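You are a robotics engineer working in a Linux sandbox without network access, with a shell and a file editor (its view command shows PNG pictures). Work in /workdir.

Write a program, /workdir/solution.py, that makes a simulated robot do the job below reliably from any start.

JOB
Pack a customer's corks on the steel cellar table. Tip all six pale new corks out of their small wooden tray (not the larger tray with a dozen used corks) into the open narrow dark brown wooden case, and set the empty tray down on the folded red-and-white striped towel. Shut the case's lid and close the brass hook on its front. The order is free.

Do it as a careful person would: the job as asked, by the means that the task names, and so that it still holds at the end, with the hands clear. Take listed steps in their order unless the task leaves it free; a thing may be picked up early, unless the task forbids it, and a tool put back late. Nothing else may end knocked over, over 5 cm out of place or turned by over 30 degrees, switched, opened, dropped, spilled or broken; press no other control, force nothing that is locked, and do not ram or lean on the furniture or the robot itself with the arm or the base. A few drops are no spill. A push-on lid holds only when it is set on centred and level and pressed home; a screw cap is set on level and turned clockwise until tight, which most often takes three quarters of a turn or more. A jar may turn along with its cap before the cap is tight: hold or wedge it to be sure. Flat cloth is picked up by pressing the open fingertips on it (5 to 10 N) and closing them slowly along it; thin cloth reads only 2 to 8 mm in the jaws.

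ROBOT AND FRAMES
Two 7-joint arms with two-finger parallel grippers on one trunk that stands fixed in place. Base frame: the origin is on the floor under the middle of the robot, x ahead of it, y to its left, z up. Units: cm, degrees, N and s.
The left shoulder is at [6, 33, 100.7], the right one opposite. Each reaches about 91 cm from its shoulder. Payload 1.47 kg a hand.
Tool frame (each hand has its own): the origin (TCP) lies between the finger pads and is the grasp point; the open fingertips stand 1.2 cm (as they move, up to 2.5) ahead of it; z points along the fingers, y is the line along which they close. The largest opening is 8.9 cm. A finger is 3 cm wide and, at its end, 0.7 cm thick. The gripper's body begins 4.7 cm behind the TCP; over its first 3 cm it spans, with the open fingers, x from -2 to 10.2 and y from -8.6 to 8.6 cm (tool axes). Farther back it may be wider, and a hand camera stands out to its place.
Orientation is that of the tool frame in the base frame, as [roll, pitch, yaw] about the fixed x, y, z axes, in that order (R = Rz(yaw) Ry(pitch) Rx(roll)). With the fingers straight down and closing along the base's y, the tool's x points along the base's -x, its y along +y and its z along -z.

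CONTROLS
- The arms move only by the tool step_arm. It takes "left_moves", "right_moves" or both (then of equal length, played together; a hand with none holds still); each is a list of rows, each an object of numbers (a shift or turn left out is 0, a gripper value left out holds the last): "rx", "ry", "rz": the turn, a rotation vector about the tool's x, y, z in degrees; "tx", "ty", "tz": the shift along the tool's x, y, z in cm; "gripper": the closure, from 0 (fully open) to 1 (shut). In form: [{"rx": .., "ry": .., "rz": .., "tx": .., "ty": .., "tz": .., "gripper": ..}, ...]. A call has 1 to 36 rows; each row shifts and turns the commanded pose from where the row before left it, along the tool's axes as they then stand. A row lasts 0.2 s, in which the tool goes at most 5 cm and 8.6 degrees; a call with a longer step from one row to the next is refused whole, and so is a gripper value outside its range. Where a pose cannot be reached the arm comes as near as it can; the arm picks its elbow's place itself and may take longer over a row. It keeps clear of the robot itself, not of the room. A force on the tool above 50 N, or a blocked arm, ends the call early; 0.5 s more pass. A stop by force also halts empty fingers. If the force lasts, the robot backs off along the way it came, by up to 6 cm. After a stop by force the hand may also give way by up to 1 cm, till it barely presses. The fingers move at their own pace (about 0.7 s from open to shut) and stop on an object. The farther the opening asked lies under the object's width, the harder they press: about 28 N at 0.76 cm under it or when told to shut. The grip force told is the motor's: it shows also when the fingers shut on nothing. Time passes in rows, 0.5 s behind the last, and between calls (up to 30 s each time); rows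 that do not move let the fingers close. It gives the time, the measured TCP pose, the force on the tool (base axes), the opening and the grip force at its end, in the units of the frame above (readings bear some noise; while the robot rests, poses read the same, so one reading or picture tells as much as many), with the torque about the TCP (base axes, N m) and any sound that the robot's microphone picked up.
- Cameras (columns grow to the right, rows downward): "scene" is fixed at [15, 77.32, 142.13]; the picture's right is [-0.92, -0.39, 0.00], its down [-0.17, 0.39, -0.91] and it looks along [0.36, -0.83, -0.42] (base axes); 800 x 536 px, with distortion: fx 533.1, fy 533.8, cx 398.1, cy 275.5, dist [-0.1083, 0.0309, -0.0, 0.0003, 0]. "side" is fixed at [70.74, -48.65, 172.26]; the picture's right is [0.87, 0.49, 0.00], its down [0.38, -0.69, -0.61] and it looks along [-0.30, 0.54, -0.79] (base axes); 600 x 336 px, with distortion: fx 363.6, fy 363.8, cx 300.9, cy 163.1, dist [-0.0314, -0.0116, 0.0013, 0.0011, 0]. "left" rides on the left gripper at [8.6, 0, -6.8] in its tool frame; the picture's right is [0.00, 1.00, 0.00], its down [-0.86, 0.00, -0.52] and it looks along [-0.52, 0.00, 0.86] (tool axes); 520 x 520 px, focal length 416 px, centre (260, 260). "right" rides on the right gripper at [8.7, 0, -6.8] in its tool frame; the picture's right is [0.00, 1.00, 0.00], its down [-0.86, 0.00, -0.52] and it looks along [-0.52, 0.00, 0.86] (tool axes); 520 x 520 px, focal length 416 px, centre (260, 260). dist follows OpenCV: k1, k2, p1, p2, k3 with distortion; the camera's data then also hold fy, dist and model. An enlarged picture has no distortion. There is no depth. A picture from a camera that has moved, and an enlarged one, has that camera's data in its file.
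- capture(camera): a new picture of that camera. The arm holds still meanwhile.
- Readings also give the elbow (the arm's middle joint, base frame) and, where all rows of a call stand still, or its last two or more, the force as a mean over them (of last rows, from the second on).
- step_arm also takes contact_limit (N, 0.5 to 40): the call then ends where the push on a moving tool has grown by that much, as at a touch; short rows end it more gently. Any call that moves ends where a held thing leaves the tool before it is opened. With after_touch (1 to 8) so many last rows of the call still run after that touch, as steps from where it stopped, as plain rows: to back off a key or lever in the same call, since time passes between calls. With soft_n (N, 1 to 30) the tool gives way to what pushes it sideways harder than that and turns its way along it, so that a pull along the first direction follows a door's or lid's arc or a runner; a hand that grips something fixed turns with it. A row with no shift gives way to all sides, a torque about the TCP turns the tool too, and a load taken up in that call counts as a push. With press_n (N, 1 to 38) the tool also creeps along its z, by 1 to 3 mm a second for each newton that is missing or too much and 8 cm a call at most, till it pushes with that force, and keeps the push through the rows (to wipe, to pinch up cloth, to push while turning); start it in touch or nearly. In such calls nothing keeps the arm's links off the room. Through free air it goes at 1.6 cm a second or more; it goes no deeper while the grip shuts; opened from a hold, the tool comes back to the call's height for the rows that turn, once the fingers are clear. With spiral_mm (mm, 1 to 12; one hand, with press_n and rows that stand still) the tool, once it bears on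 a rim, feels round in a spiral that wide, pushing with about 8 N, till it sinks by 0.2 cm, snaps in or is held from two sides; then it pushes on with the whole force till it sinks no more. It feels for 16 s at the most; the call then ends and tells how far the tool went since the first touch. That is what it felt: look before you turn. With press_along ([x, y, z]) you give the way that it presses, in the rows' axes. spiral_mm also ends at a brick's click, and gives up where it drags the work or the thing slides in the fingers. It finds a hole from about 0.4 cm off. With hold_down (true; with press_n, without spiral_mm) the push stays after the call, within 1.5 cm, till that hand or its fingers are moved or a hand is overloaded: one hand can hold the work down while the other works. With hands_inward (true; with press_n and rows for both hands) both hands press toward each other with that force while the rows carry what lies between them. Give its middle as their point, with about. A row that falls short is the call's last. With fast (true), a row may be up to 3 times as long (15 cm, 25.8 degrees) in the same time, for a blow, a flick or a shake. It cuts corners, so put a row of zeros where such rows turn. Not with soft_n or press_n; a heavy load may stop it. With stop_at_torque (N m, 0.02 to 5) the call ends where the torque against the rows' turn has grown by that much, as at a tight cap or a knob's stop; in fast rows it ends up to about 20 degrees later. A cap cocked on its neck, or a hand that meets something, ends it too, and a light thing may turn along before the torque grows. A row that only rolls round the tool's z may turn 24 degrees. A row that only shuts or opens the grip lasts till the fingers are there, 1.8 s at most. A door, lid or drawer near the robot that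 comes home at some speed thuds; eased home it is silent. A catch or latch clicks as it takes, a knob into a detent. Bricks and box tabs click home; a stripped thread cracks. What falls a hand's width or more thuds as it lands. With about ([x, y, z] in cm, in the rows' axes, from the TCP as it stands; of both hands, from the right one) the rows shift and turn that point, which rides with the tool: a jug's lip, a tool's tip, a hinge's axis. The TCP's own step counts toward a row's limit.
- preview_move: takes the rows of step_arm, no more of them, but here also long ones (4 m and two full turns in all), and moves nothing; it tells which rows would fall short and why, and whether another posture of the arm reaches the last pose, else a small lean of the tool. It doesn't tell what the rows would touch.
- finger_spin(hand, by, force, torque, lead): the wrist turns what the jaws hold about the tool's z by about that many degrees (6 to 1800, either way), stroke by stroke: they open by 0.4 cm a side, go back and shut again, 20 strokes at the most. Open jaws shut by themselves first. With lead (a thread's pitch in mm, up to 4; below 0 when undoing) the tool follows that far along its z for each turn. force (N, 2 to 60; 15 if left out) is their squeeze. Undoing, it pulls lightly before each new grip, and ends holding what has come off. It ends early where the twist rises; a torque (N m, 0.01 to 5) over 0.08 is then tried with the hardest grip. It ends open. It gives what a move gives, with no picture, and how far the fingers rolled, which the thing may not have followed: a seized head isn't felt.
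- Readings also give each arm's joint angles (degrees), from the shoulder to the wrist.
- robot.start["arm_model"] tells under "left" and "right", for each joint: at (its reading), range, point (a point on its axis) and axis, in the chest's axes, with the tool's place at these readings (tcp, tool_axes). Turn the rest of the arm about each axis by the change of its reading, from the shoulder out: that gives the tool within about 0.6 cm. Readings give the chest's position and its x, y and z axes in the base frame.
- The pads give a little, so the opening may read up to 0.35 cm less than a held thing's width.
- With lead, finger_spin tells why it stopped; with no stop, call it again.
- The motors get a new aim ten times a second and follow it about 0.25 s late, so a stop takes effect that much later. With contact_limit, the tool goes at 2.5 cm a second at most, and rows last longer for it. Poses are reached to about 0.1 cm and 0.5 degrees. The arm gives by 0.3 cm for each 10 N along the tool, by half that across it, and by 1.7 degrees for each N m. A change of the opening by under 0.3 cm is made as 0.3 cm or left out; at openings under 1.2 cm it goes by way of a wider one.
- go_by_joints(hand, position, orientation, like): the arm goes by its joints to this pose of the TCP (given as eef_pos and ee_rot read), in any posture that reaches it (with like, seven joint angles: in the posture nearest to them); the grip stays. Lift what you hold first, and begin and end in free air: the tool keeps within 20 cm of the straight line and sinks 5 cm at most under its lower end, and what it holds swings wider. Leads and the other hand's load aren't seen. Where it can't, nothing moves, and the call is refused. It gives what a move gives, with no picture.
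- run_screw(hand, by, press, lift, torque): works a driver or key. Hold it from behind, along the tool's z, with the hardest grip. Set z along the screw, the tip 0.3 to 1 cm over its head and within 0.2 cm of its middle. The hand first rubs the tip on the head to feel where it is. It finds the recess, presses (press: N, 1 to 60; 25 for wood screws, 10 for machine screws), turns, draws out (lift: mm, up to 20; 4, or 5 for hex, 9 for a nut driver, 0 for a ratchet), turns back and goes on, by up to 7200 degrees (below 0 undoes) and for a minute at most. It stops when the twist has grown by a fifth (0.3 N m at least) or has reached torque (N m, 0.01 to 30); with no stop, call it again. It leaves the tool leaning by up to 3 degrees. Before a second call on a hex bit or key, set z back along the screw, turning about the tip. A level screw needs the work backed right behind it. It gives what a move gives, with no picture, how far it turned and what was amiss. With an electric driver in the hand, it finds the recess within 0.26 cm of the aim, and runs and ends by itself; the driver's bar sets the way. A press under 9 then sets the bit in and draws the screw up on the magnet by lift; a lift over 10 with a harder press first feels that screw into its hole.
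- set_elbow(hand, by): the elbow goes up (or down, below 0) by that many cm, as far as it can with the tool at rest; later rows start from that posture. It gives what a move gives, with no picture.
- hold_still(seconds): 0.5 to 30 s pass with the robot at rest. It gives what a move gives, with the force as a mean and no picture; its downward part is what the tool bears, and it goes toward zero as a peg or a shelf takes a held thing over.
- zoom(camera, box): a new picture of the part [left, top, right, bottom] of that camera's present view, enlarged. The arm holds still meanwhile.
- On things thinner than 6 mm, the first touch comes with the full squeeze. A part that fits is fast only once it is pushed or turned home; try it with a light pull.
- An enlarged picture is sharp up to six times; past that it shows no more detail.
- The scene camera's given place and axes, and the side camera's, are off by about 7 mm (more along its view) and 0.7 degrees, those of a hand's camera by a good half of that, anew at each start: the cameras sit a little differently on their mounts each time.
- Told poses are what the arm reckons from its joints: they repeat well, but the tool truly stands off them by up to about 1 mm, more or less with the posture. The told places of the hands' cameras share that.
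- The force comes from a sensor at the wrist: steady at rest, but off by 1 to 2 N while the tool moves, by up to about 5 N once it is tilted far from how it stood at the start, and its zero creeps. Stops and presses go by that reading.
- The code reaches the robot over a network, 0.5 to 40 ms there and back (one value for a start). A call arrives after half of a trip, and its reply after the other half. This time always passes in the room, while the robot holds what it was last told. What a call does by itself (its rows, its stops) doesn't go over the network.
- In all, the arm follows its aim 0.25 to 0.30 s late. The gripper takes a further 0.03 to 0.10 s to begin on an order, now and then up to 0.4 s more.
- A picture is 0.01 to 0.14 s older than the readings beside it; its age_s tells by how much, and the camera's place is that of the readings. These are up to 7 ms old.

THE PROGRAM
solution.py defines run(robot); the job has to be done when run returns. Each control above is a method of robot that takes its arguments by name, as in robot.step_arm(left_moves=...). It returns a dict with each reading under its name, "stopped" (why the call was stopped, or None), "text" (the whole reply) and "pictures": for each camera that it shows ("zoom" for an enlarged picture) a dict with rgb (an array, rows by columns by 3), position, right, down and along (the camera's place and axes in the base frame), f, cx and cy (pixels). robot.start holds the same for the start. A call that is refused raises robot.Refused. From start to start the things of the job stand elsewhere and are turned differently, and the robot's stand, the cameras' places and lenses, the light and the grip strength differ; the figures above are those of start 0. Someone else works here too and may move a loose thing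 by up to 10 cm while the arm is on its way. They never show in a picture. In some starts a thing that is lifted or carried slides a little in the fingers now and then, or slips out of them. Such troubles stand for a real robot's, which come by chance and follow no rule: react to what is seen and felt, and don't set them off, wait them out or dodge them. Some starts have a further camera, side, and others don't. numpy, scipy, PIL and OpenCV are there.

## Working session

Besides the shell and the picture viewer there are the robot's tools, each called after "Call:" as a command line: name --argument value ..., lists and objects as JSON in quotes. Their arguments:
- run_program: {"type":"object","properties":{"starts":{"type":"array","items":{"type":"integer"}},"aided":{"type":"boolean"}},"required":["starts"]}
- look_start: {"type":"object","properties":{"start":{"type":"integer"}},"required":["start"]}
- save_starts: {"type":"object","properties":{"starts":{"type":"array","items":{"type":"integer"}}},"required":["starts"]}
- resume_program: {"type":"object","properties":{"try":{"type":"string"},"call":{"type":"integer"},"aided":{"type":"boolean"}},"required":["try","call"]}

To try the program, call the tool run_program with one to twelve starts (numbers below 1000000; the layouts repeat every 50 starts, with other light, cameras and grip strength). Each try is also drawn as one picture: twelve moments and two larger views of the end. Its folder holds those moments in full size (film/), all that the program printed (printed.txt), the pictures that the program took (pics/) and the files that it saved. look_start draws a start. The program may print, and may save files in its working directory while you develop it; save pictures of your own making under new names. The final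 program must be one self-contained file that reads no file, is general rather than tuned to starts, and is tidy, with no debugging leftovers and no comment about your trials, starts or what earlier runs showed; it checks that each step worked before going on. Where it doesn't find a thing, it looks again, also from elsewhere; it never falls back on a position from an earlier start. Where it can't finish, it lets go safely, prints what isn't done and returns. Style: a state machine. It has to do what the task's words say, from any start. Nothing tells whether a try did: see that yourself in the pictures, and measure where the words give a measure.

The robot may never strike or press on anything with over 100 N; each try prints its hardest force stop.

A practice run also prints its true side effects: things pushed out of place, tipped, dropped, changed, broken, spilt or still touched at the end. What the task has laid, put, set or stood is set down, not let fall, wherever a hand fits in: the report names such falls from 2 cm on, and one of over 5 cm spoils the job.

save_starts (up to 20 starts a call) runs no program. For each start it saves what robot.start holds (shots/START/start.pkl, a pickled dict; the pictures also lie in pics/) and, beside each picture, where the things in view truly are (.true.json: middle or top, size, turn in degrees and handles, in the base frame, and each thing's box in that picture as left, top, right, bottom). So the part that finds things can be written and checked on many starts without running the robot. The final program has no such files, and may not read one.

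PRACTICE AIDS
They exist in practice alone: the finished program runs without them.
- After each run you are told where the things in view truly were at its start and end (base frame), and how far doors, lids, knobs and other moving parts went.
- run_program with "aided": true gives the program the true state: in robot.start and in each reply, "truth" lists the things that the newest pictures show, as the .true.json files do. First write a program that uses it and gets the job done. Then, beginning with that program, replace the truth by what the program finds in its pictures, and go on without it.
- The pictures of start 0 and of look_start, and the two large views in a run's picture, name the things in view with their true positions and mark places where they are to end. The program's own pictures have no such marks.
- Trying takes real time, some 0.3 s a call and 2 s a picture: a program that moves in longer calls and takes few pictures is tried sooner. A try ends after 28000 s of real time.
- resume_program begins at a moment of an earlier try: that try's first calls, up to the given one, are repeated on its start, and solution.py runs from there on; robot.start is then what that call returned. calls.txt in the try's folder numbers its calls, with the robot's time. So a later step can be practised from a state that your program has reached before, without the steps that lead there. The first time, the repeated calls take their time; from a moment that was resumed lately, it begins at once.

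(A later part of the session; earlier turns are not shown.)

```bash
cd /workdir && ls && cat base2.py common.py lidfn.py proto2.py
```

```text
base.py
base2.py
common.py
explore.py
geo.py
geo2.py
kin.py
lid.py
lidfn.py
mont.py
ov.py
ov2.py
pics
proto.py
proto2.py
runs
shots
solution.py
start0
summ.py
tri.py
v
import numpy as np, cv2
from scipy.spatial.transform import Rotation as Rot
def rpy(a): return Rot.from_euler('xyz',a,degrees=True).as_matrix()
def rv(v): return Rot.from_rotvec(np.radians(v)).as_matrix()
def Rx(a): return rv([a,0,0])
def Ry(a): return rv([0,a,0])
def Rz(a): return rv([0,0,a])
OUT=rpy([180,0,0])   # fingers down, camera on the far side
INN=rpy([180,0,180])
class Bot:
    def __init__(s,robot):
        s.r=robot; s.last=robot.start
        s.cmd={h:s.pose(h) for h in('left','right')}
    def pose(s,h): return np.array(s.last[h+'_eef_pos']),rpy(s.last[h+'_ee_rot'])
    def rows(s,h,poses,step=4.5,turn=8,start=None):
        p,R=start or s.cmd[h]; out=[]
        for P,Q in poses:
            P=np.array(P,float); w=Rot.from_matrix(R.T@Q).as_rotvec(degrees=True)
            n=max(1,int(np.ceil(max(np.linalg.norm(P-p)/step,np.linalg.norm(w)/turn))))
            d=(P-p)/n
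            for i in range(n):
                t=R.T@d; out.append(dict(tx=t[0],ty=t[1],tz=t[2],rx=w[0]/n,ry=w[1]/n,rz=w[2]/n)); R=R@rv(w/n)
            p,R=P,Q
        return [{k:float(v) for k,v in r.items()} for r in out]
    def move(s,h,*poses,step=4.5,turn=8,grip=None,**kw):
        rows=s.rows(h,poses,step,turn,s.pose(h))
        if grip is not None: rows[0]['gripper']=grip
        for i in range(0,len(rows),36):
            s.last=s.r.step_arm(**{h+'_moves':rows[i:i+36]},**kw)
            if s.last['stopped']: print('STOP',s.last['stopped']);break
        p,R=s.pose(h)
        if np.linalg.norm(p-poses[-1][0])>.5 or s.last.get('heard') or s.last['stopped']: print(s.last.get('heard'),h,'at',p,'err',np.round(p-poses[-1][0],2),round(np.degrees(Rot.from_matrix(R.T@poses[-1][1]).magnitude()),1),'q',s.last[h+'_joint angles'],'F',s.last[h+'_force'],'t',s.last['t'])
        return s.last
    def grip(s,h,g):
        s.last=s.r.step_arm(**{h+'_moves':[dict(gripper=g)]}); return s.last
    def joints(s,h,p,R,like=None):
        kw=dict(like=list(like)) if like is not None else {}
        s.last=s.r.go_by_joints(hand=h,position=[float(x) for x in p],orientation=[float(x) for x in Rot.from_matrix(R).as_euler('xyz',degrees=True)],**kw)
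        print(h,'joints',s.last[h+'_eef_pos'],s.last[h+'_joint angles'],s.last['t']); return s.last
def truth(rep,name):
    return [t for t in rep['truth'] if t['name']==name]
def T(R=np.eye(3),p=(0,0,0)):
    M=np.eye(4);M[:3,:3]=R;M[:3,3]=p;return M
def pr(M): return M[:3,3],M[:3,:3]
inv=np.linalg.inv
def sd(a): return np.sin(np.radians(a))
def cd(a): return np.cos(np.radians(a))
def leftgrip(u0=2.8,lam=62):
    s,c=sd(lam),cd(lam)
    R=np.array([[0,-c,s],[-1,0,0],[0,-s,-c]]).T
    return T(R,np.array([-6.2,u0,.65])-2.45*R[:,2]+1.6*R[:,0])
def pour(th,psiE=30,kapE=4,YE=4,XE=-1.3,a=6.5,b=7.5):
    w=np.clip((th-65)/35,0,1); w=w*w*(3-2*w)
    R=Rz(8+(psiE-8)*w)@Rx(kapE*w)@Ry(th)
    lip=np.array([-1.5+(XE+1.5)*w,1.0+(YE-1.0)*w,0])
    low=min((R@[0,y,z])[2] for y in(-b,b) for z in(0,-2.2))
    lip[2]=8.3-low
    return T(R,lip-R@[a,0,2.2])
def show(b,cam):
    r=b.r.capture(camera=cam);o='      '
    for t in r.get('truth',[]):
        if t['name'] in('presentation case','cork tray'): o+=f" {t['name'][-4:]} {t['centre']} {t['yaw']} {t['tilt']}"
        if 'now' in t and 'case' in t['name']: o+=f" {t['name'][-4:]} {t['now']}"
    print(o);return r
def ahead(w):
    return 2.5-5.5*(np.sqrt(1-(0.7/5.5)**2*0)-np.sqrt(1-(w/2/6.9)**2))
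LIDPTS=np.array([(r,n) for r in np.arange(4,11.21,.1) for n in(0,1.6)]+[(r,n) for r in np.arange(11.2,13.01,.1) for n in(.9,1.3)])
def fork(al,be,depth,play=0.3,extra=0):
    r=np.array([-cd(al),0,sd(al)]);n=np.array([sd(al),0,cd(al)])
    K=np.array([5.7,-7.5,7.5])+13*r+1.1*n
    t=np.array([cd(be),0,-sd(be)]);m=np.array([sd(be),0,cd(be)])
    P=np.outer(LIDPTS[:,0]-13,r)+np.outer(LIDPTS[:,1]-1.1,n)
    M=(P@m)[P@t<depth+0.2]
    lo,hi=M.min()-play,M.max()+play
    w=min(8.8,hi-lo+extra); mid=hi+extra/2-w/2
    R=np.array([[0,1,0],m,t]).T
    return T(R,K+(depth-ahead(w))*t+mid*m),w
def hookpose(phi,pitch=45,back=0):
    R=Ry(pitch-90)@OUT
    y,z=1.6,4.3
    c=np.array([-5.85-back,y*cd(phi)+z*sd(phi)+0.62,4.5-y*sd(phi)+z*cd(phi)-0.85*sd(pitch)/cd(pitch)])
    return T(R,c-2.5*R[:,2]-1.6*R[:,0])
def gmove(b,h,PW,**kw):
    rows=b.rows(h,[pr(P) for P,w in PW],5,8.5,b.pose(h)); assert len(rows)==len(PW)
    for r,(P,w) in zip(rows,PW): r['gripper']=float(np.clip(1-w/8.88,0,1))
    b.last=b.r.step_arm(**{h+'_moves':rows},**kw); r=b.last
    if r.get('heard') or r['stopped'] or np.abs(r[h+'_force']).max()>3: print(h,r[h+'_eef_pos'],'err',np.round(r[h+'_eef_pos']-PW[-1][0][:3,3],2),'w',r[h+'_width'],round(PW[-1][1],2),'F',r[h+'_force'],r[h+'_joint angles'],r.get('heard'),r['stopped'])
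import pickle
LOG=[];PREV={}
def note(b,tag,cam):
    r=b.r.capture(camera=cam)
    pic=dict(r['pictures'][cam]); pic['jpg']=cv2.imencode('.png',pic.pop('rgb'))[1]
    LOG.append(dict(tag=tag,cam=cam,pic=pic,truth=r['truth'],read={k:v for k,v in r.items() if k not in('pictures','truth','text')}))
    o=''
    for t in r['truth']:
        n=t['name']
        if n in('presentation case','folded tea towel') or (n=='cork tray' and b.holder is None):
            v=np.r_[t['centre'],t['yaw']/5,t['tilt']/5]
            if n in PREV and np.abs(v-PREV[n]).max()>0.25: o+=f" {n[-5:]} MOVED {t['centre']} {t['yaw']} {t['tilt']}"
            PREV[n]=v
        if n=='cork tray' and b.holder:
            h,G=b.holder; M=T(*b.pose(h)[::-1])@inv(G); d=inv(M)@np.r_[t['centre'],1]-[0,0,1.1,1]
            tl=np.degrees(np.arccos(np.clip(M[2,2],-1,1)))
            if np.abs(d).max()>0.35 or abs(tl-t['tilt'])>2.5: o+=f" inhand {np.round(d[:3],1)} tilt {t['tilt']} vs {tl:.0f} w {r[h+'_width']}"
    if o: print(tag,r['t'],o)
    for t in r['truth']: b.T[t['name']]=t
    return r
def run(robot):
    try: go(robot)
    finally: pickle.dump(dict(start={k:v for k,v in robot.start.items() if k!='pictures'},log=LOG),open('log.pkl','wb'))
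def go(robot):
    b=Bot(robot); b.T={}; b.holder=None
    up=lambda M,d:T(p=[0,0,d])@M
    note(b,'start','right');note(b,'start','left')
    getC=lambda:T(Rz(b.T['presentation case']['yaw']+90),b.T['presentation case']['centre'][:2]+[88])
    C=getC();w=b.T['folded tea towel']
    b.move('left',([C[0,3]-17,C[1,3]+17,119],INN),grip=0.5);note(b,'survey','left')
    def plan():
        t=b.T['cork tray']
        y=(t['yaw']+45)%90-45; short=round((t['yaw']-y)/90)%2==0
        if short: return T(Rz(y-90),t['centre'][:2]+[88]),T(INN,[0,-7.2,3.2]),90-y,short
        return T(Rz(y+180),t['centre'][:2]+[88]),T(Rz(90)@INN,[6.2,0,3.2]),-180-y,short
    H,GR,turn,short=plan()
    b.move('right',pr(up(H@GR@T(p=[0,3,0]),22)));note(b,'above','right')
    for k in range(3):
        H,GR,turn,short=plan();G=H@GR
        b.move('right',pr(up(G@T(p=[0,3,0]),13)),grip=0.82);note(b,'near','right')
        H,GR,turn,short=plan();G=H@GR
        b.move('right',pr(up(G,5)),step=3);note(b,'close','right')
        if np.allclose(plan()[0],H,atol=.2):break
    b.move('right',pr(G),step=1,contact_limit=5)
    b.grip('right',1); b.holder=('right',GR);note(b,'gripped','right')
    b.move('right',pr(up(G,2)),step=0.7);note(b,'lift2','right')
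    b.move('right',pr(up(G,10.5)),step=1.5);note(b,'lift10','right')
    C=getC()
    H2=T(np.eye(3),[min(C[0,3]-(3 if short else 5),55),C[1,3],98.5])
    n=36;P=[]
    for i in range(1,n+1):
        s=i/n;s=s*s*(3-2*s)
        p=up(H,10.5)[:3,3].copy()
        sx=min(1,2*s);sy=max(0,1.6*s-.6)
        p[0]+=(H2[0,3]-2-p[0])*sx+2*sy**4;p[1]+=(H2[1,3]-p[1])*sy
        P.append(pr(T(Rz(turn*s)@H[:3,:3],p)@GR))
    b.move('right',*P);note(b,'offered','right')
    GL=leftgrip()
    b.move('left',pr(up(H2@GL@T(p=[0,2.5,-9]),6)),grip=0.82);note(b,'take_far','left')
    b.move('left',pr(H2@GL@T(p=[0,0,-4])),step=2);note(b,'take_near','left')
    b.move('left',pr(H2@GL),step=1,contact_limit=4)
    b.grip('left',1)
    b.grip('right',0.82);b.holder=('left',GL);note(b,'taken','left')
    b.move('right',pr(up(H2@GR,6)),step=2)
    p,R=b.pose('right')
    if short: b.move('right',(p+[-3,-14,8],Rz(-90)@INN),([C[0,3]-8,C[1,3]-14,116],Rz(35)@Ry(-45)@OUT),grip=0)
    else: b.move('right',(p+[-3,-14,8],R),([C[0,3]-8,C[1,3]-14,116],Rz(35)@Ry(-45)@OUT),grip=0)
    note(b,'watch','right');C=getC()
    b.move('left',pr(C@pour(15)@GL),step=1.2,turn=3);note(b,'pour15','right')
    for lo,hi in((15,45),(45,90),(90,115)):
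        b.move('left',*[pr(C@pour(th)@GL) for th in np.arange(lo+2.5,hi+1,2.5)]);note(b,f'pour{hi}','right')
    b.move('left',*[pr(C@pour(th)@GL) for th in np.arange(110,59,-5)],pr(C@T(p=[-6,6,11])@GL));note(b,'poured','right');note(b,'poured','left')
    w=b.T['folded tea towel'];W=T(np.eye(3),w['centre'][:2]+[89.7])
    b.move('left',pr(T(p=[C[0,3]-6,max(W[1,3],C[1,3]+24),99])@GL),pr(up(W,9)@GL),step=2.5);note(b,'over_towel','left')
    w=b.T['folded tea towel'];W=T(np.eye(3),w['centre'][:2]+[89.7])
    b.move('left',pr(up(W,1.5)@GL),step=2);note(b,'low_towel','left')
    b.last=robot.step_arm(left_moves=b.rows('left',[pr(up(W,-1.5)@GL)],.4,8,b.pose('left')),contact_limit=3)
    b.grip('left',0.8);b.holder=None;PREV.pop('cork tray')
    b.move('left',pr(T(*b.pose('left')[::-1])@T(p=[0,0,-5])),step=1.5)
    p,R=b.pose('left'); b.move('left',(p+[0,0,12],R),grip=0);note(b,'placed','left')
    b.move('right',([C[0,3]-5,C[1,3]-3,114],Rz(15)@Ry(-45)@OUT));r=note(b,'count','right');C=getC()
    print('corks',[np.round((inv(C)@np.r_[t['centre'],1])[:3],1).tolist() for t in r['truth'] if t['name']=='new cork'])
    be=lambda a:np.interp(a,[0,60,105],[50,53,55])
    dp=lambda a:np.interp(a,[0,15,50,78,105],[1.3,1.4,2.6,2.9,3.6])
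    F,w=fork(105,55,3.6,extra=1.5);F=C@F
    b.move('right',pr(F@T(p=[0,0,-12])),grip=1-w/8.88);note(b,'lid_near','right');C=getC();F=C@fork(105,55,3.6,extra=1.5)[0]
    b.move('right',pr(F),step=1.5)
    for A in(np.arange(105,12,-3),np.arange(12,-1.1,-.75)):
        PW=[fork(max(a,0),be(a),dp(a)) for a in A]
        gmove(b,'right',[(C@T(p=[0,0,min(0,a)*.2])@P,w) for (P,w),a in zip(PW,A)])
    p,R=b.pose('right')
    b.move('right',(p+[-1.5,0,0.5],R),(p+[-3,0,8],R),step=1.5);note(b,'lid_shut','right')
    b.move('right',pr(C@T(p=[-3,0,16])@hookpose(82)),grip=1);note(b,'hook_far','right');C=getC()
    b.move('right',pr(C@T(p=[0,-1,5])@hookpose(82,back=3)),step=2);note(b,'hook_near','right');C=getC()
    b.move('right',pr(C@hookpose(82,back=2.5)),pr(C@hookpose(82)),step=1.2)
    b.move('right',*[pr(C@hookpose(a)) for a in np.linspace(80,-3,22)])
    b.move('right',pr(C@hookpose(8)),pr(C@T(p=[-5,-1,5])@hookpose(8)),step=1.5);note(b,'hooked','right')
    b.move('right',pr(C@T(p=[-6,-1,12])@hookpose(8)),grip=0);note(b,'end','right')
    print('lid',b.T['sommelier case lid']['now'],'hook',b.T['sommelier case hook']['now'])
```

```bash
cd /workdir && ls runs runs/009_start2 runs/009_start2/pics runs/009_start1/pics shots shots/0 shots/0/pics && cat ov.py mont.py summ.py
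```

```text
runs:
003_start0
004_start0
005_start0
006_start0
007_start7
008_start8
009_start1
009_start2
009_start7
009_start8

runs/009_start1/pics:
000_left.json
000_left.png
000_right.json
000_right.png
000_scene.json
000_scene.png
000_side.json
000_side.png
001_right.json
001_right.png
002_left.json
002_left.png
004_left.json
004_left.png
006_right.json
006_right.png
009_right.json
009_right.png
011_right.json
011_right.png
014_right.json
014_right.png
017_right.json
017_right.png
019_right.json
019_right.png
022_right.json
022_right.png
024_left.json
024_left.png
027_left.json
027_left.png
031_left.json
031_left.png
035_right.json
035_right.png
038_right.json
038_right.png
040_right.json
040_right.png
043_right.json
043_right.png
045_right.json
045_right.png
048_right.json
048_right.png
049_left.json
049_left.png
051_left.json
051_left.png
053_left.json
053_left.png
059_left.json
059_left.png
062_right.json
062_right.png
064_right.json
064_right.png
071_right.json
071_right.png
073_right.json
073_right.png
075_right.json
075_right.png
081_right.json
081_right.png
083_right.json
083_right.png

runs/009_start2:
calls.txt
film
film.png
log.pkl
pics
printed.txt
solution.py

runs/009_start2/pics:
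000_left.json
000_left.png
000_right.json
000_right.png
000_scene.json
000_scene.png
000_side.json
000_side.png
001_right.json
001_right.png
002_left.json
002_left.png
004_left.json
004_left.png
006_right.json
006_right.png
008_right.json
008_right.png
011_right.json
011_right.png
014_right.json
014_right.png

shots:
0
1
10
11
12
13
14
15
16
17
18
19
2
20
21
22
23
24
25
26
27
28
29
3
4
5
6
7
8
9

shots/0:
pics
start.pkl

shots/0/pics:
000_left.json
000_left.png
000_left.true.json
000_right.json
000_right.png
000_right.true.json
000_scene.json
000_scene.png
000_scene.true.json
000_side.json
000_side.png
000_side.true.json
import json,cv2,numpy as np
from base import *
from scipy.optimize import least_squares
def load(f):
    c=json.load(open(f+'.json')); c={k:(np.array(v) if isinstance(v,list) else v) for k,v in c.items()}
    c['rgb']=cv2.imread(f+'.png')[:,:,::-1].copy(); return c
def proj(c,P,d=np.zeros(6)):
    A=np.array([c['right'],c['down'],c['along']])
    Q=((np.asarray(P,float)-c['position'])@A.T-d[:3])@rv(d[3:])
    return np.stack([c['cx']+c['f']*Q[...,0]/Q[...,2],c['cy']+c['f']*Q[...,1]/Q[...,2]],-1)-0.5
def ortho(c,o,u,v,ur,vr,s,d=np.zeros(6)):
    U,V=np.meshgrid(np.arange(ur[0],ur[1],1/s),np.arange(vr[1],vr[0],-1/s))
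    P=np.array(o)+U[...,None]*np.array(u)+V[...,None]*np.array(v)
    m=proj(c,P,d).astype(np.float32)
    im=cv2.remap(c['rgb'],m[...,0],m[...,1],cv2.INTER_CUBIC)[:,:,::-1].copy()
    im=(255*(im/255.)**0.75).astype(np.uint8)
    for a in range(int(np.ceil(ur[0])),int(ur[1])+1):
        x=int((a-ur[0])*s); im[::4,x:x+1]=(0,255,0); cv2.putText(im,str(a),(x+2,12),0,0.4,(255,255,0),1)
    for a in range(int(np.ceil(vr[0])),int(vr[1])+1):
        y=int((vr[1]-a)*s); im[y:y+1,::4]=(0,255,0); cv2.putText(im,str(a),(2,y-2),0,0.4,(255,255,0),1)
    return im
if __name__=='__main__':
    A='runs/003_start0/pics/';B='runs/005_start0/pics/'
    X,Y,Z=np.eye(3)
    ims=[ortho(load(A+'004_zoom'),[48.2,3,92.5],-Y,Z,(-6,2.5),(-3,4.5),60),
     ortho(load(B+'025_zoom'),[49.2,3,92.5],-X,Z,(-3,5.5),(-3,4.5),60),
     ortho(load(A+'016_right'),[49.1,-19.2,90.2],Rz(6)@X,Rz(6)@Y,(-8.5,8.5),(-7.5,7.5),30),
     ortho(load(A+'019_right'),[60.4,3,95.5],-Y,Ry(15)@Z,(-3,14),(-1,14),30),
     ortho(load(B+'028_zoom'),[60.4,2,95.5],-Ry(15)@X,Ry(15)@Z,(-4.5,4),(7.5,15),60),
     ortho(load(A+'019_right'),[54.7,3,95.5],-Y,X,(-3,14),(-8,7),30),
     ]
    ims=[cv2.resize(i,(510,450)) for i in ims]
    cv2.imwrite('v/a.png',np.vstack([np.hstack(ims[:3]),np.hstack(ims[3:])]))
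import sys,cv2,numpy as np
def mont(files,cols,scale,out):
    ims=[cv2.imread(f) for f in files]
    ims=[cv2.resize(i,None,fx=scale,fy=scale,interpolation=cv2.INTER_AREA if scale<1 else cv2.INTER_CUBIC) for i in ims]
    h=max(i.shape[0] for i in ims);w=max(i.shape[1] for i in ims)
    rows=(len(ims)+cols-1)//cols
    M=np.zeros((rows*h,cols*w,3),np.uint8)
    for k,i in enumerate(ims):
        r,c=divmod(k,cols);M[r*h:r*h+i.shape[0],c*w:c*w+i.shape[1]]=i
        cv2.putText(M,files[k].replace('pics/','').replace('.png','')[-26:],(c*w+3,r*h+14),cv2.FONT_HERSHEY_SIMPLEX,0.45,(0,255,0),1)
    cv2.imwrite(out,M)
if __name__=='__main__':
    mont(sys.argv[4:],int(sys.argv[1]),float(sys.argv[2]),sys.argv[3])
import pickle,json,glob,sys,os
for i in range(50):
    if not os.path.exists(f'shots/{i}'): continue
    s=pickle.load(open(f'shots/{i}/start.pkl','rb'))
    T={}
    for f in glob.glob(f'shots/{i}/pics/*.true.json'):
        for t in json.load(open(f))['things']:
            T.setdefault(t['name'],t)
    o=f"{i:2d} {'S' if 'side' in s['pictures'] else '-'} "
    for n,t in T.items():
        if n in('new cork',): continue
        if 'now' in t: o+=f" {n[-4:]}={t['now']}";continue
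        o+=f" {n[-5:]} {t['centre']} {t.get('yaw')}"
    print(o)
```

```bash
cd /workdir && cat runs/009_start2/printed.txt | head -40; cat runs/009_start2/calls.txt; cat shots/0/pics/000_right.true.json | head -c 3000; python3 summ.py
```

```text
STOP stopped in row 3 (right hand): the force on the tool changed by as much as was asked; the commanded pose now lies on the row's line, as far along as the tool got
None right at [ 59.28 -28.41  94.63] err [ 0.04 -0.02  3.43] 0.2 q [53.0, 21.3, -55.1, 103.3, 19.1, 65.3, -110.1] F [-0.2, -0.3, 0.8] t 8.0
Traceback (most recent call last):
  File "solution.py", line 109, in run
    try: go(robot)
         ~~^^^^^^^
  File "solution.py", line 132, in go
    b.grip('right',1); b.holder=('right',GR);note(b,'gripped','right')
                                             ~~~~^^^^^^^^^^^^^^^^^^^^^
  File "solution.py", line 104, in note
    if np.abs(d).max()>0.35 or abs(tl-t['tilt'])>2.5: o+=f" inhand {np.round(d[:3],1)} tilt {t['tilt']} vs {tl:.0f} w {r[h+'_width']}"
                                                                                                                       ~^^^^^^^^^^^^
KeyError: 'right_width'
1 0.1 s capture
2 0.1 s capture
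3 1.1 s step_arm
4 1.1 s capture
5 3.8 s step_arm
6 3.8 s capture
7 5.0 s step_arm
8 5.0 s capture
9 6.3 s step_arm
10 6.3 s capture
11 8.0 s step_arm
12 8.9 s step_arm
13 9.0 s capture
{"time_s": 0.0, "things": [{"name": "cork tray", "centre": [49.1, -19.2, 89.1], "size": [15.0, 13.0, 2.2], "yaw": 6.0, "tilt": 0, "foot_top_z": [88.0, 90.2], "box": [166, 199, 277, 308]}, {"name": "presentation case", "centre": [54.7, 3.0, 91.7], "size": [25.0, 11.0, 7.5], "yaw": -90.0, "tilt": 0, "foot_top_z": [88.0, 95.5], "box": [292, 254, 500, 353]}, {"name": "new cork", "centre": [44.9, -22.4, 90.8], "size": [2.4, 2.3, 4.4], "yaw": -44.0, "tilt": 0, "foot_top_z": [88.6, 93.0], "box": [186, 220, 209, 252]}, {"name": "new cork", "centre": [49.4, -22.0, 90.8], "size": [2.4, 2.3, 4.4], "yaw": 9.0, "tilt": 0, "foot_top_z": [88.6, 93.0], "box": [193, 250, 214, 281]}, {"name": "new cork", "centre": [53.9, -21.5, 90.8], "size": [2.4, 2.3, 4.4], "yaw": 62.0, "tilt": 0, "foot_top_z": [88.6, 93.0], "box": [199, 277, 219, 308]}, {"name": "new cork", "centre": [44.3, -16.9, 90.8], "size": [2.4, 2.3, 4.4], "yaw": -9.0, "tilt": 0, "foot_top_z": [88.6, 93.0], "box": [231, 217, 251, 248]}, {"name": "new cork", "centre": [48.8, -16.4, 90.8], "size": [2.4, 2.3, 4.4], "yaw": 87.0, "tilt": 0, "foot_top_z": [88.6, 93.0], "box": [236, 246, 254, 278]}, {"name": "new cork", "centre": [53.3, -16.0, 90.8], "size": [2.4, 2.3, 4.4], "yaw": -140.0, "tilt": 0, "foot_top_z": [88.6, 93.0], "box": [240, 274, 258, 305]}, {"name": "folded tea towel", "centre": [61.2, 27.4, 88.8], "size": [15.8, 16.4, 1.7], "yaw": -89.0, "tilt": 0, "foot_top_z": [87.9, 89.7], "box": [471, 279, 520, 363]}, {"name": "sommelier case lid", "centre": [62.7, 2.9, 100.9], "handles": [[64.6, -4.5, 106.9]], "moves": "turns", "axis": [0.0, 1.0, 0.0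], "pivot": [60.4, 3.0, 95.5], "now": 105.0, "shut_open": [0.0, 105.0], "box": [295, 354, 487, 451]}, {"name": "sommelier case hook", "centre": [48.2, 4.6, 92.6], "handles": [[47.2, 3.0, 92.5]], "moves": "turns", "axis": [-1.0, 0.0, 0.0], "pivot": [49.2, 3.0, 92.5], "now": 70.0, "shut_open": [0.0, 70.0], "box": [388, 247, 436, 280]}]} 0 S   tray [49.1, -19.2, 89.1] 6.0  case [54.7, 3.0, 91.7] -90.0 towel [61.2, 27.4, 88.8] -89.0  lid=105.0 hook=70.0
 1 S   tray [65.3, -29.3, 89.1] -6.0  case [52.9, -2.0, 91.7] -90.0 towel [52.9, 20.0, 88.8] 90.0  lid=105.0 hook=70.0 g jug [49.4, -42.9, 95.2] -90.0
 2 S   tray [65.3, -27.1, 89.1] 102.0  case [53.4, -2.0, 91.7] -90.0 towel [53.4, 20.0, 88.8] 90.0  lid=105.0 hook=70.0 g jug [49.9, -43.0, 95.2] -90.0
 3 S   tray [64.8, -32.0, 89.1] 7.0  case [59.0, -8.5, 91.7] -90.0 towel [55.2, 16.5, 88.8] -108.0  lid=105.0 hook=70.0
 4 S   tray [59.2, -30.5, 89.1] 90.0  case [63.4, -7.0, 91.7] -90.0 towel [63.4, 15.0, 88.8] 90.0  lid=105.0 hook=70.0
 5 S   tray [56.0, -24.2, 89.1] 169.0  case [58.8, -2.0, 91.7] -90.0 towel [64.0, 22.2, 88.8] -178.0  lid=105.0 hook=70.0
 6 S   tray [51.4, -25.0, 89.1] 86.0  case [52.1, -2.0, 91.7] -90.0 towel [61.1, 22.2, 88.8] -79.0  lid=105.0 hook=70.0 g jug [48.6, -43.0, 95.2] -90.0
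 7 S   tray [63.6, -19.8, 89.1] 174.0  case [71.3, 3.0, 91.7] -90.0 towel [71.3, 25.0, 88.8] 90.0  lid=105.0 hook=70.0
 8 S   tray [59.8, -35.7, 89.1] -2.0  case [45.4, -7.0, 91.7] -90.0 towel [45.4, 15.0, 88.8] 90.0  lid=105.0 hook=70.0 g jug [41.9, -47.9, 95.2] -90.0
 9 S   tray [63.9, -29.0, 89.1] 180.0  case [63.9, -7.0, 91.7] -90.0 towel [61.4, 17.1, 88.8] 96.0  lid=105.0 hook=70.0
10 S   tray [62.2, -24.0, 89.1] -180.0  case [62.2, -2.0, 91.7] -90.0 towel [62.2, 20.0, 88.8] 90.0  lid=105.0 hook=70.0
11 S   tray [50.8, -24.0, 89.1] -180.0  case [50.8, -2.0, 91.7] -90.0 towel [50.8, 20.0, 88.8] 90.0  lid=105.0 hook=70.0 g jug [47.3, -42.9, 95.2] -90.0
12 S   tray [63.5, -19.0, 89.1] 180.0  case [63.5, 3.0, 91.7] -90.0 towel [63.5, 25.0, 88.8] 90.0  lid=105.0 hook=70.0
13 S   tray [61.4, -23.1, 89.1] -4.0  case [70.3, -2.0, 91.7] -90.0 towel [70.3, 20.0, 88.8] 90.0  lid=105.0 hook=70.0
14 S   tray [58.4, -17.8, 89.1] -179.0  case [62.6, 3.0, 91.7] -90.0 towel [62.6, 25.0, 88.8] 90.0  lid=105.0 hook=70.0
15 S   tray [53.4, -24.0, 89.1] -180.0  case [53.4, -2.0, 91.7] -90.0 towel [53.4, 20.0, 88.8] 90.0  lid=105.0 hook=70.0 g jug [49.9, -42.9, 95.2] -90.0
16 S   tray [57.7, -23.5, 89.1] -89.0  case [64.0, -0.2, 91.7] -90.0 towel [57.3, 25.9, 88.8] 134.0  lid=105.0 hook=70.0 g jug [60.5, -41.1, 95.2] -90.0
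17 S   tray [57.7, -22.7, 89.1] -72.0  case [45.3, 3.0, 91.7] -90.0 towel [45.3, 25.0, 88.8] 90.0  lid=105.0 hook=70.0
18 S   tray [46.5, -24.0, 89.1] -180.0  case [46.5, -2.0, 91.7] -90.0 towel [48.1, 22.3, 88.8] -3.0  lid=105.0 hook=70.0
19 S   tray [45.8, -24.0, 89.1] -180.0  case [45.8, -2.0, 91.7] -90.0 towel [54.4, 22.6, 88.8] -114.0  lid=105.0 hook=70.0 g jug [42.3, -42.9, 95.2] -90.0
20 S   tray [55.1, -19.0, 89.1] -180.0  case [55.1, 3.0, 91.7] -90.0 towel [55.1, 25.0, 88.8] 90.0  lid=105.0 hook=70.0 g jug [51.6, -37.9, 95.2] -90.0
21 S   tray [55.2, -29.8, 89.1] 11.0  case [57.9, -7.0, 91.7] -90.0 towel [57.9, 15.0, 88.8] 90.0  lid=105.0 hook=70.0
22 S   tray [56.6, -24.0, 89.1] 180.0  case [56.6, -2.0, 91.7] -90.0 towel [56.6, 20.0, 88.8] 90.0  lid=105.0 hook=70.0 g jug [53.1, -43.0, 95.2] -90.0
23 S   tray [55.5, -19.0, 89.1] -9.0  case [49.8, 3.0, 91.7] -90.0 towel [56.8, 27.2, 88.8] 63.0  lid=105.0 hook=70.0 g jug [46.3, -37.9, 95.2] -90.0
24 S   tray [42.8, -28.7, 89.1] 91.0  case [51.1, -7.0, 91.7] -90.0 towel [51.1, 15.0, 88.8] 90.0  lid=105.0 hook=70.0
25 S   tray [53.2, -24.0, 89.1] -180.0  case [53.2, -2.0, 91.7] -90.0 towel [53.2, 20.0, 88.8] 90.0  lid=105.0 hook=70.0 g jug [49.7, -42.9, 95.2] -90.0
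26 S   tray [57.8, -23.5, 89.1] 0.0  case [66.6, -2.0, 91.7] -90.0 towel [66.6, 20.0, 88.8] 90.0  lid=105.0 hook=70.0
27 S   tray [54.0, -29.0, 89.1] -180.0  case [54.0, -7.0, 91.7] -90.0 towel [54.0, 15.0, 88.8] 90.0  lid=105.0 hook=70.0 g jug [50.5, -47.9, 95.2] -90.0
28 S   tray [59.0, -33.8, 89.1] -180.0  case [50.8, -12.2, 91.7] -80.0 towel [63.0, 14.3, 88.8] 94.0  lid=105.0 hook=70.0
29 S   tray [64.7, -20.4, 89.1] -170.0  case [65.8, 3.0, 91.7] -90.0 towel [61.5, 27.3, 88.8] 107.0  lid=105.0 hook=70.0
```

```bash
cd /workdir && python3 mont.py 3 0.9 v/a.png runs/009_start2/pics/001_right.png runs/009_start2/pics/004_left.png runs/009_start2/pics/006_right.png runs/009_start2/pics/008_right.png runs/009_start2/pics/011_right.png runs/009_start2/pics/014_right.png
```

```text
(no output)
```

View /workdir/v/a.png

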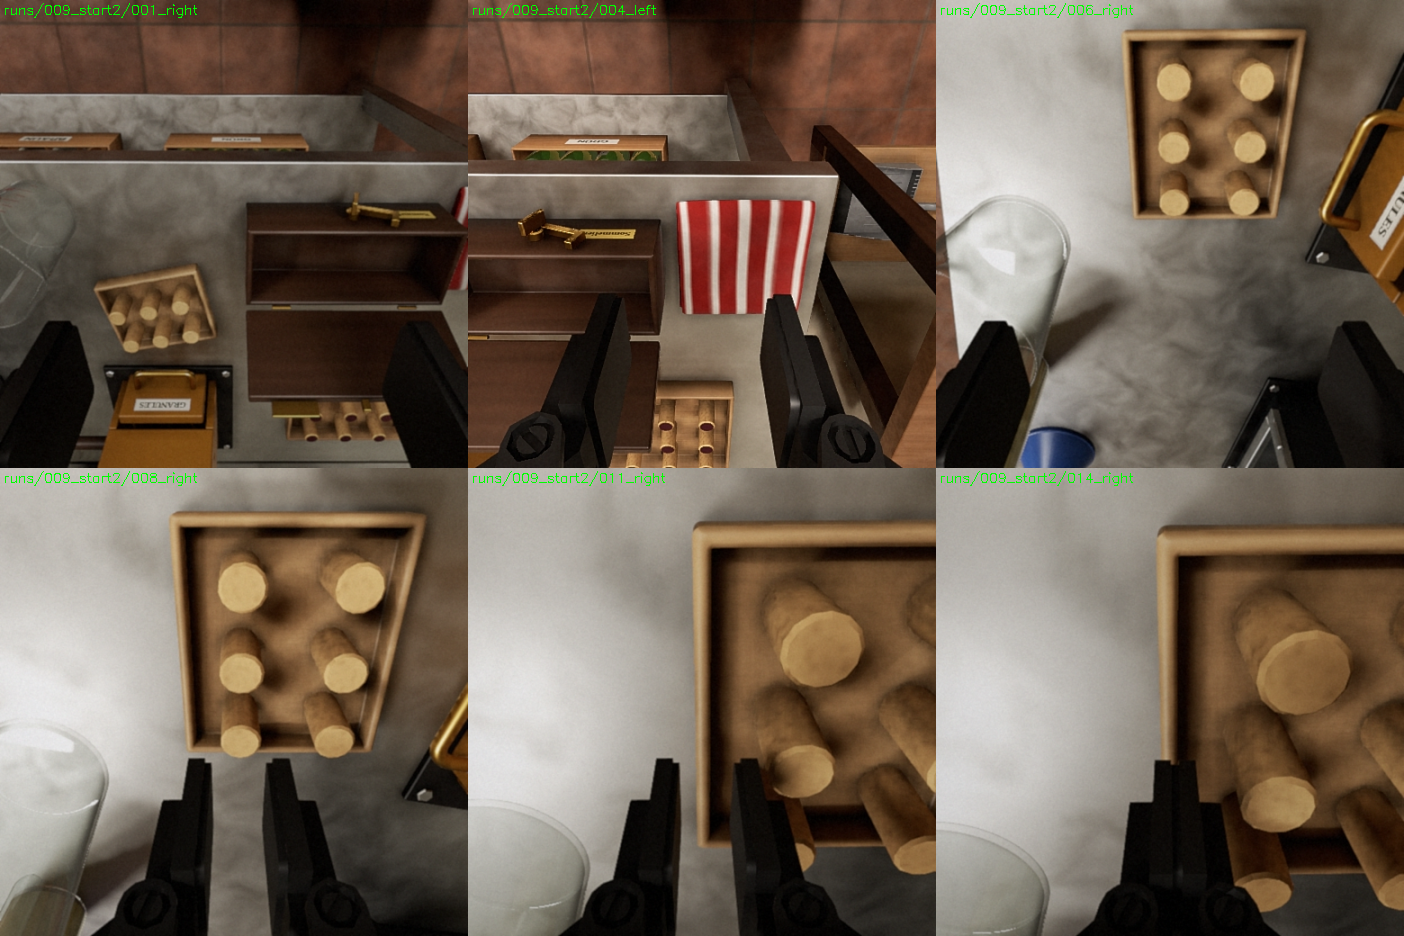

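```bash
cd /workdir && P=runs/009_start1/pics; python3 mont.py 4 0.75 v/a.png $P/022_right.png $P/024_left.png $P/027_left.png $P/031_left.png $P/035_right.png $P/045_right.png $P/049_left.png $P/051_left.png $P/059_left.png $P/062_right.png $P/064_right.png $P/071_right.png $P/073_right.png $P/075_right.png $P/081_right.png $P/083_right.png
```

```text
(no output)
```

View /workdir/v/a.png

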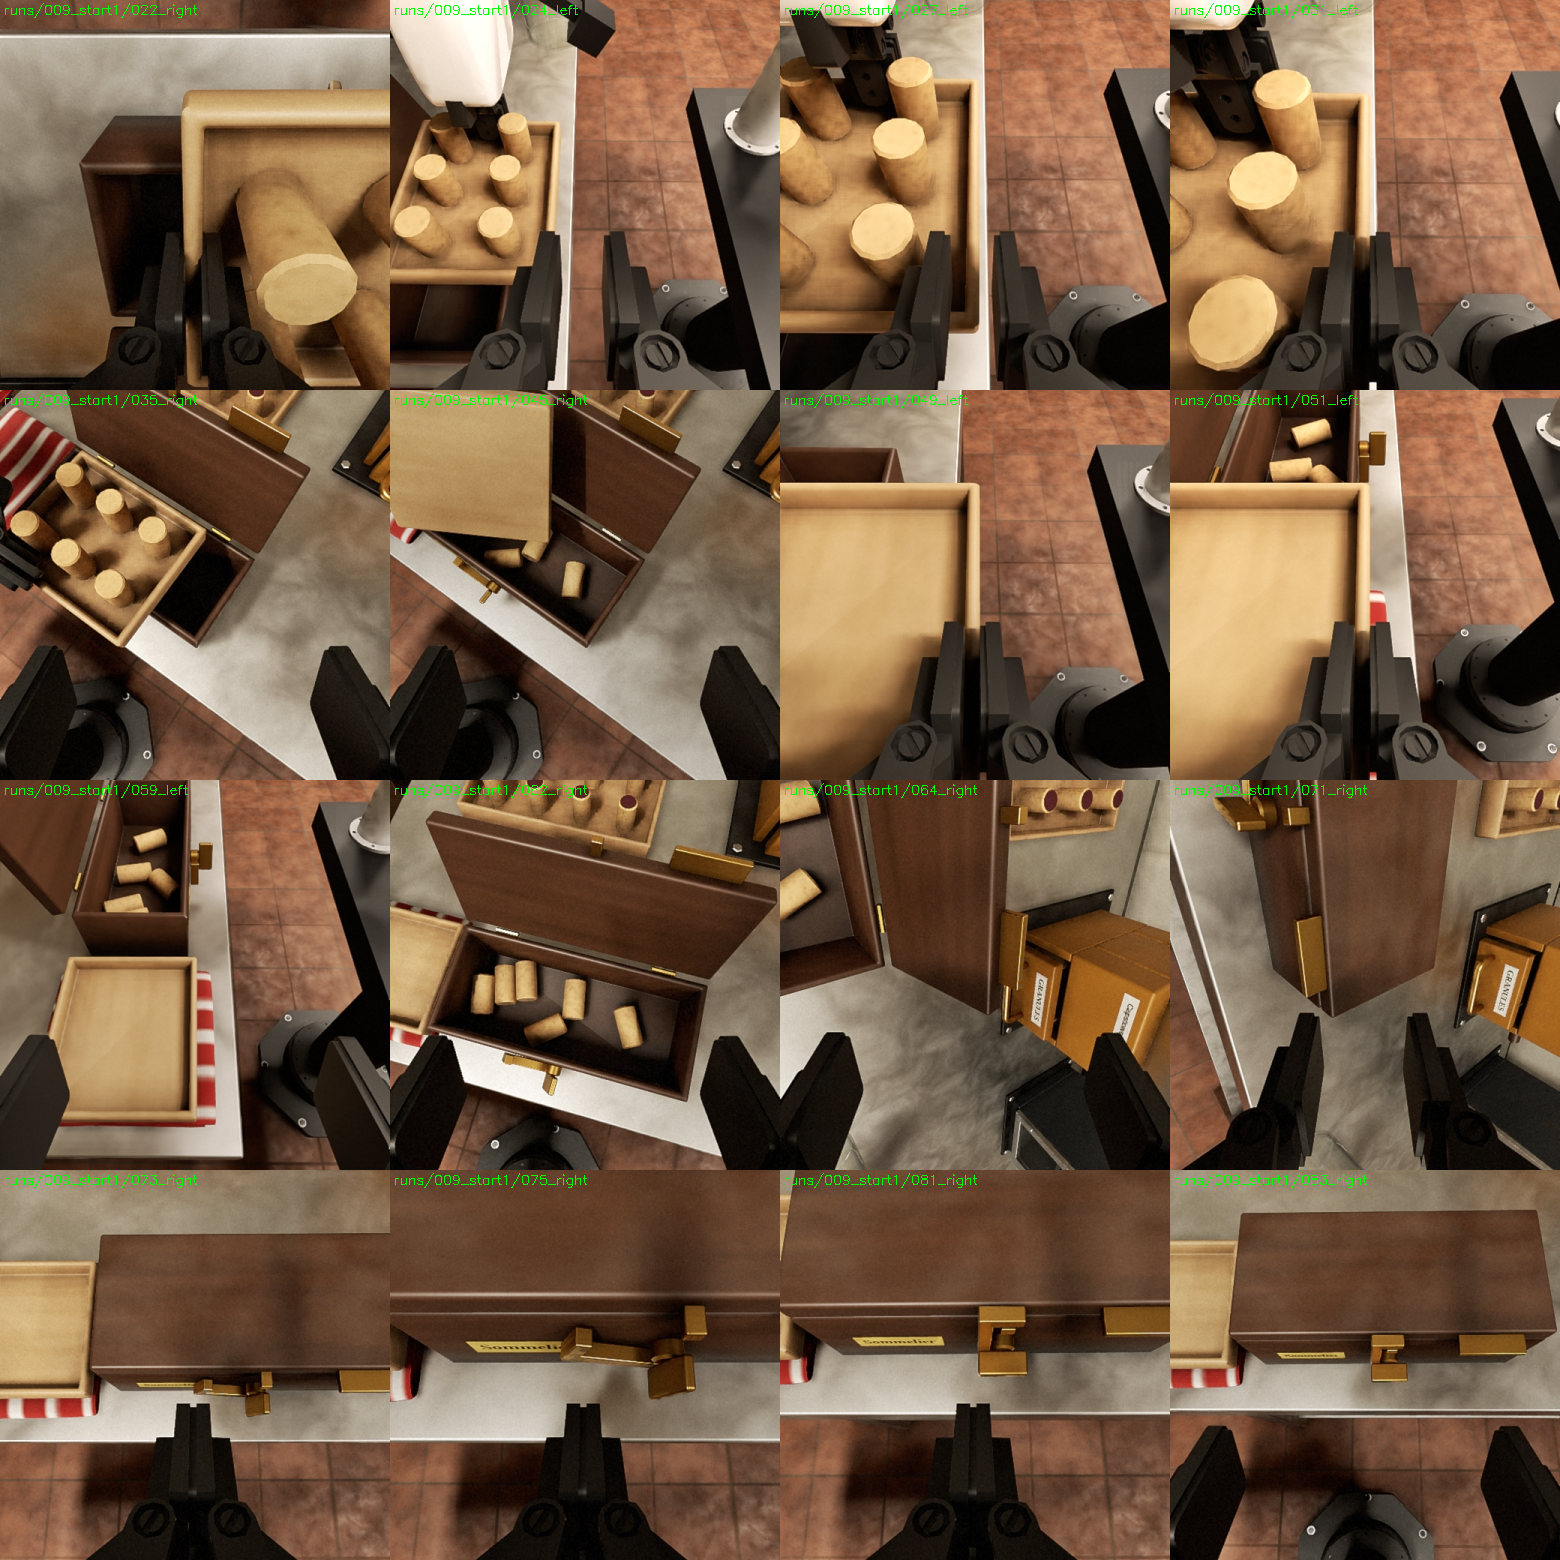

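```bash
cd /workdir && python3 mont.py 6 0.5 v/a.png $(for i in $(seq 0 29); do echo shots/$i/pics/000_left.png; done)
```

```text
(no output)
```

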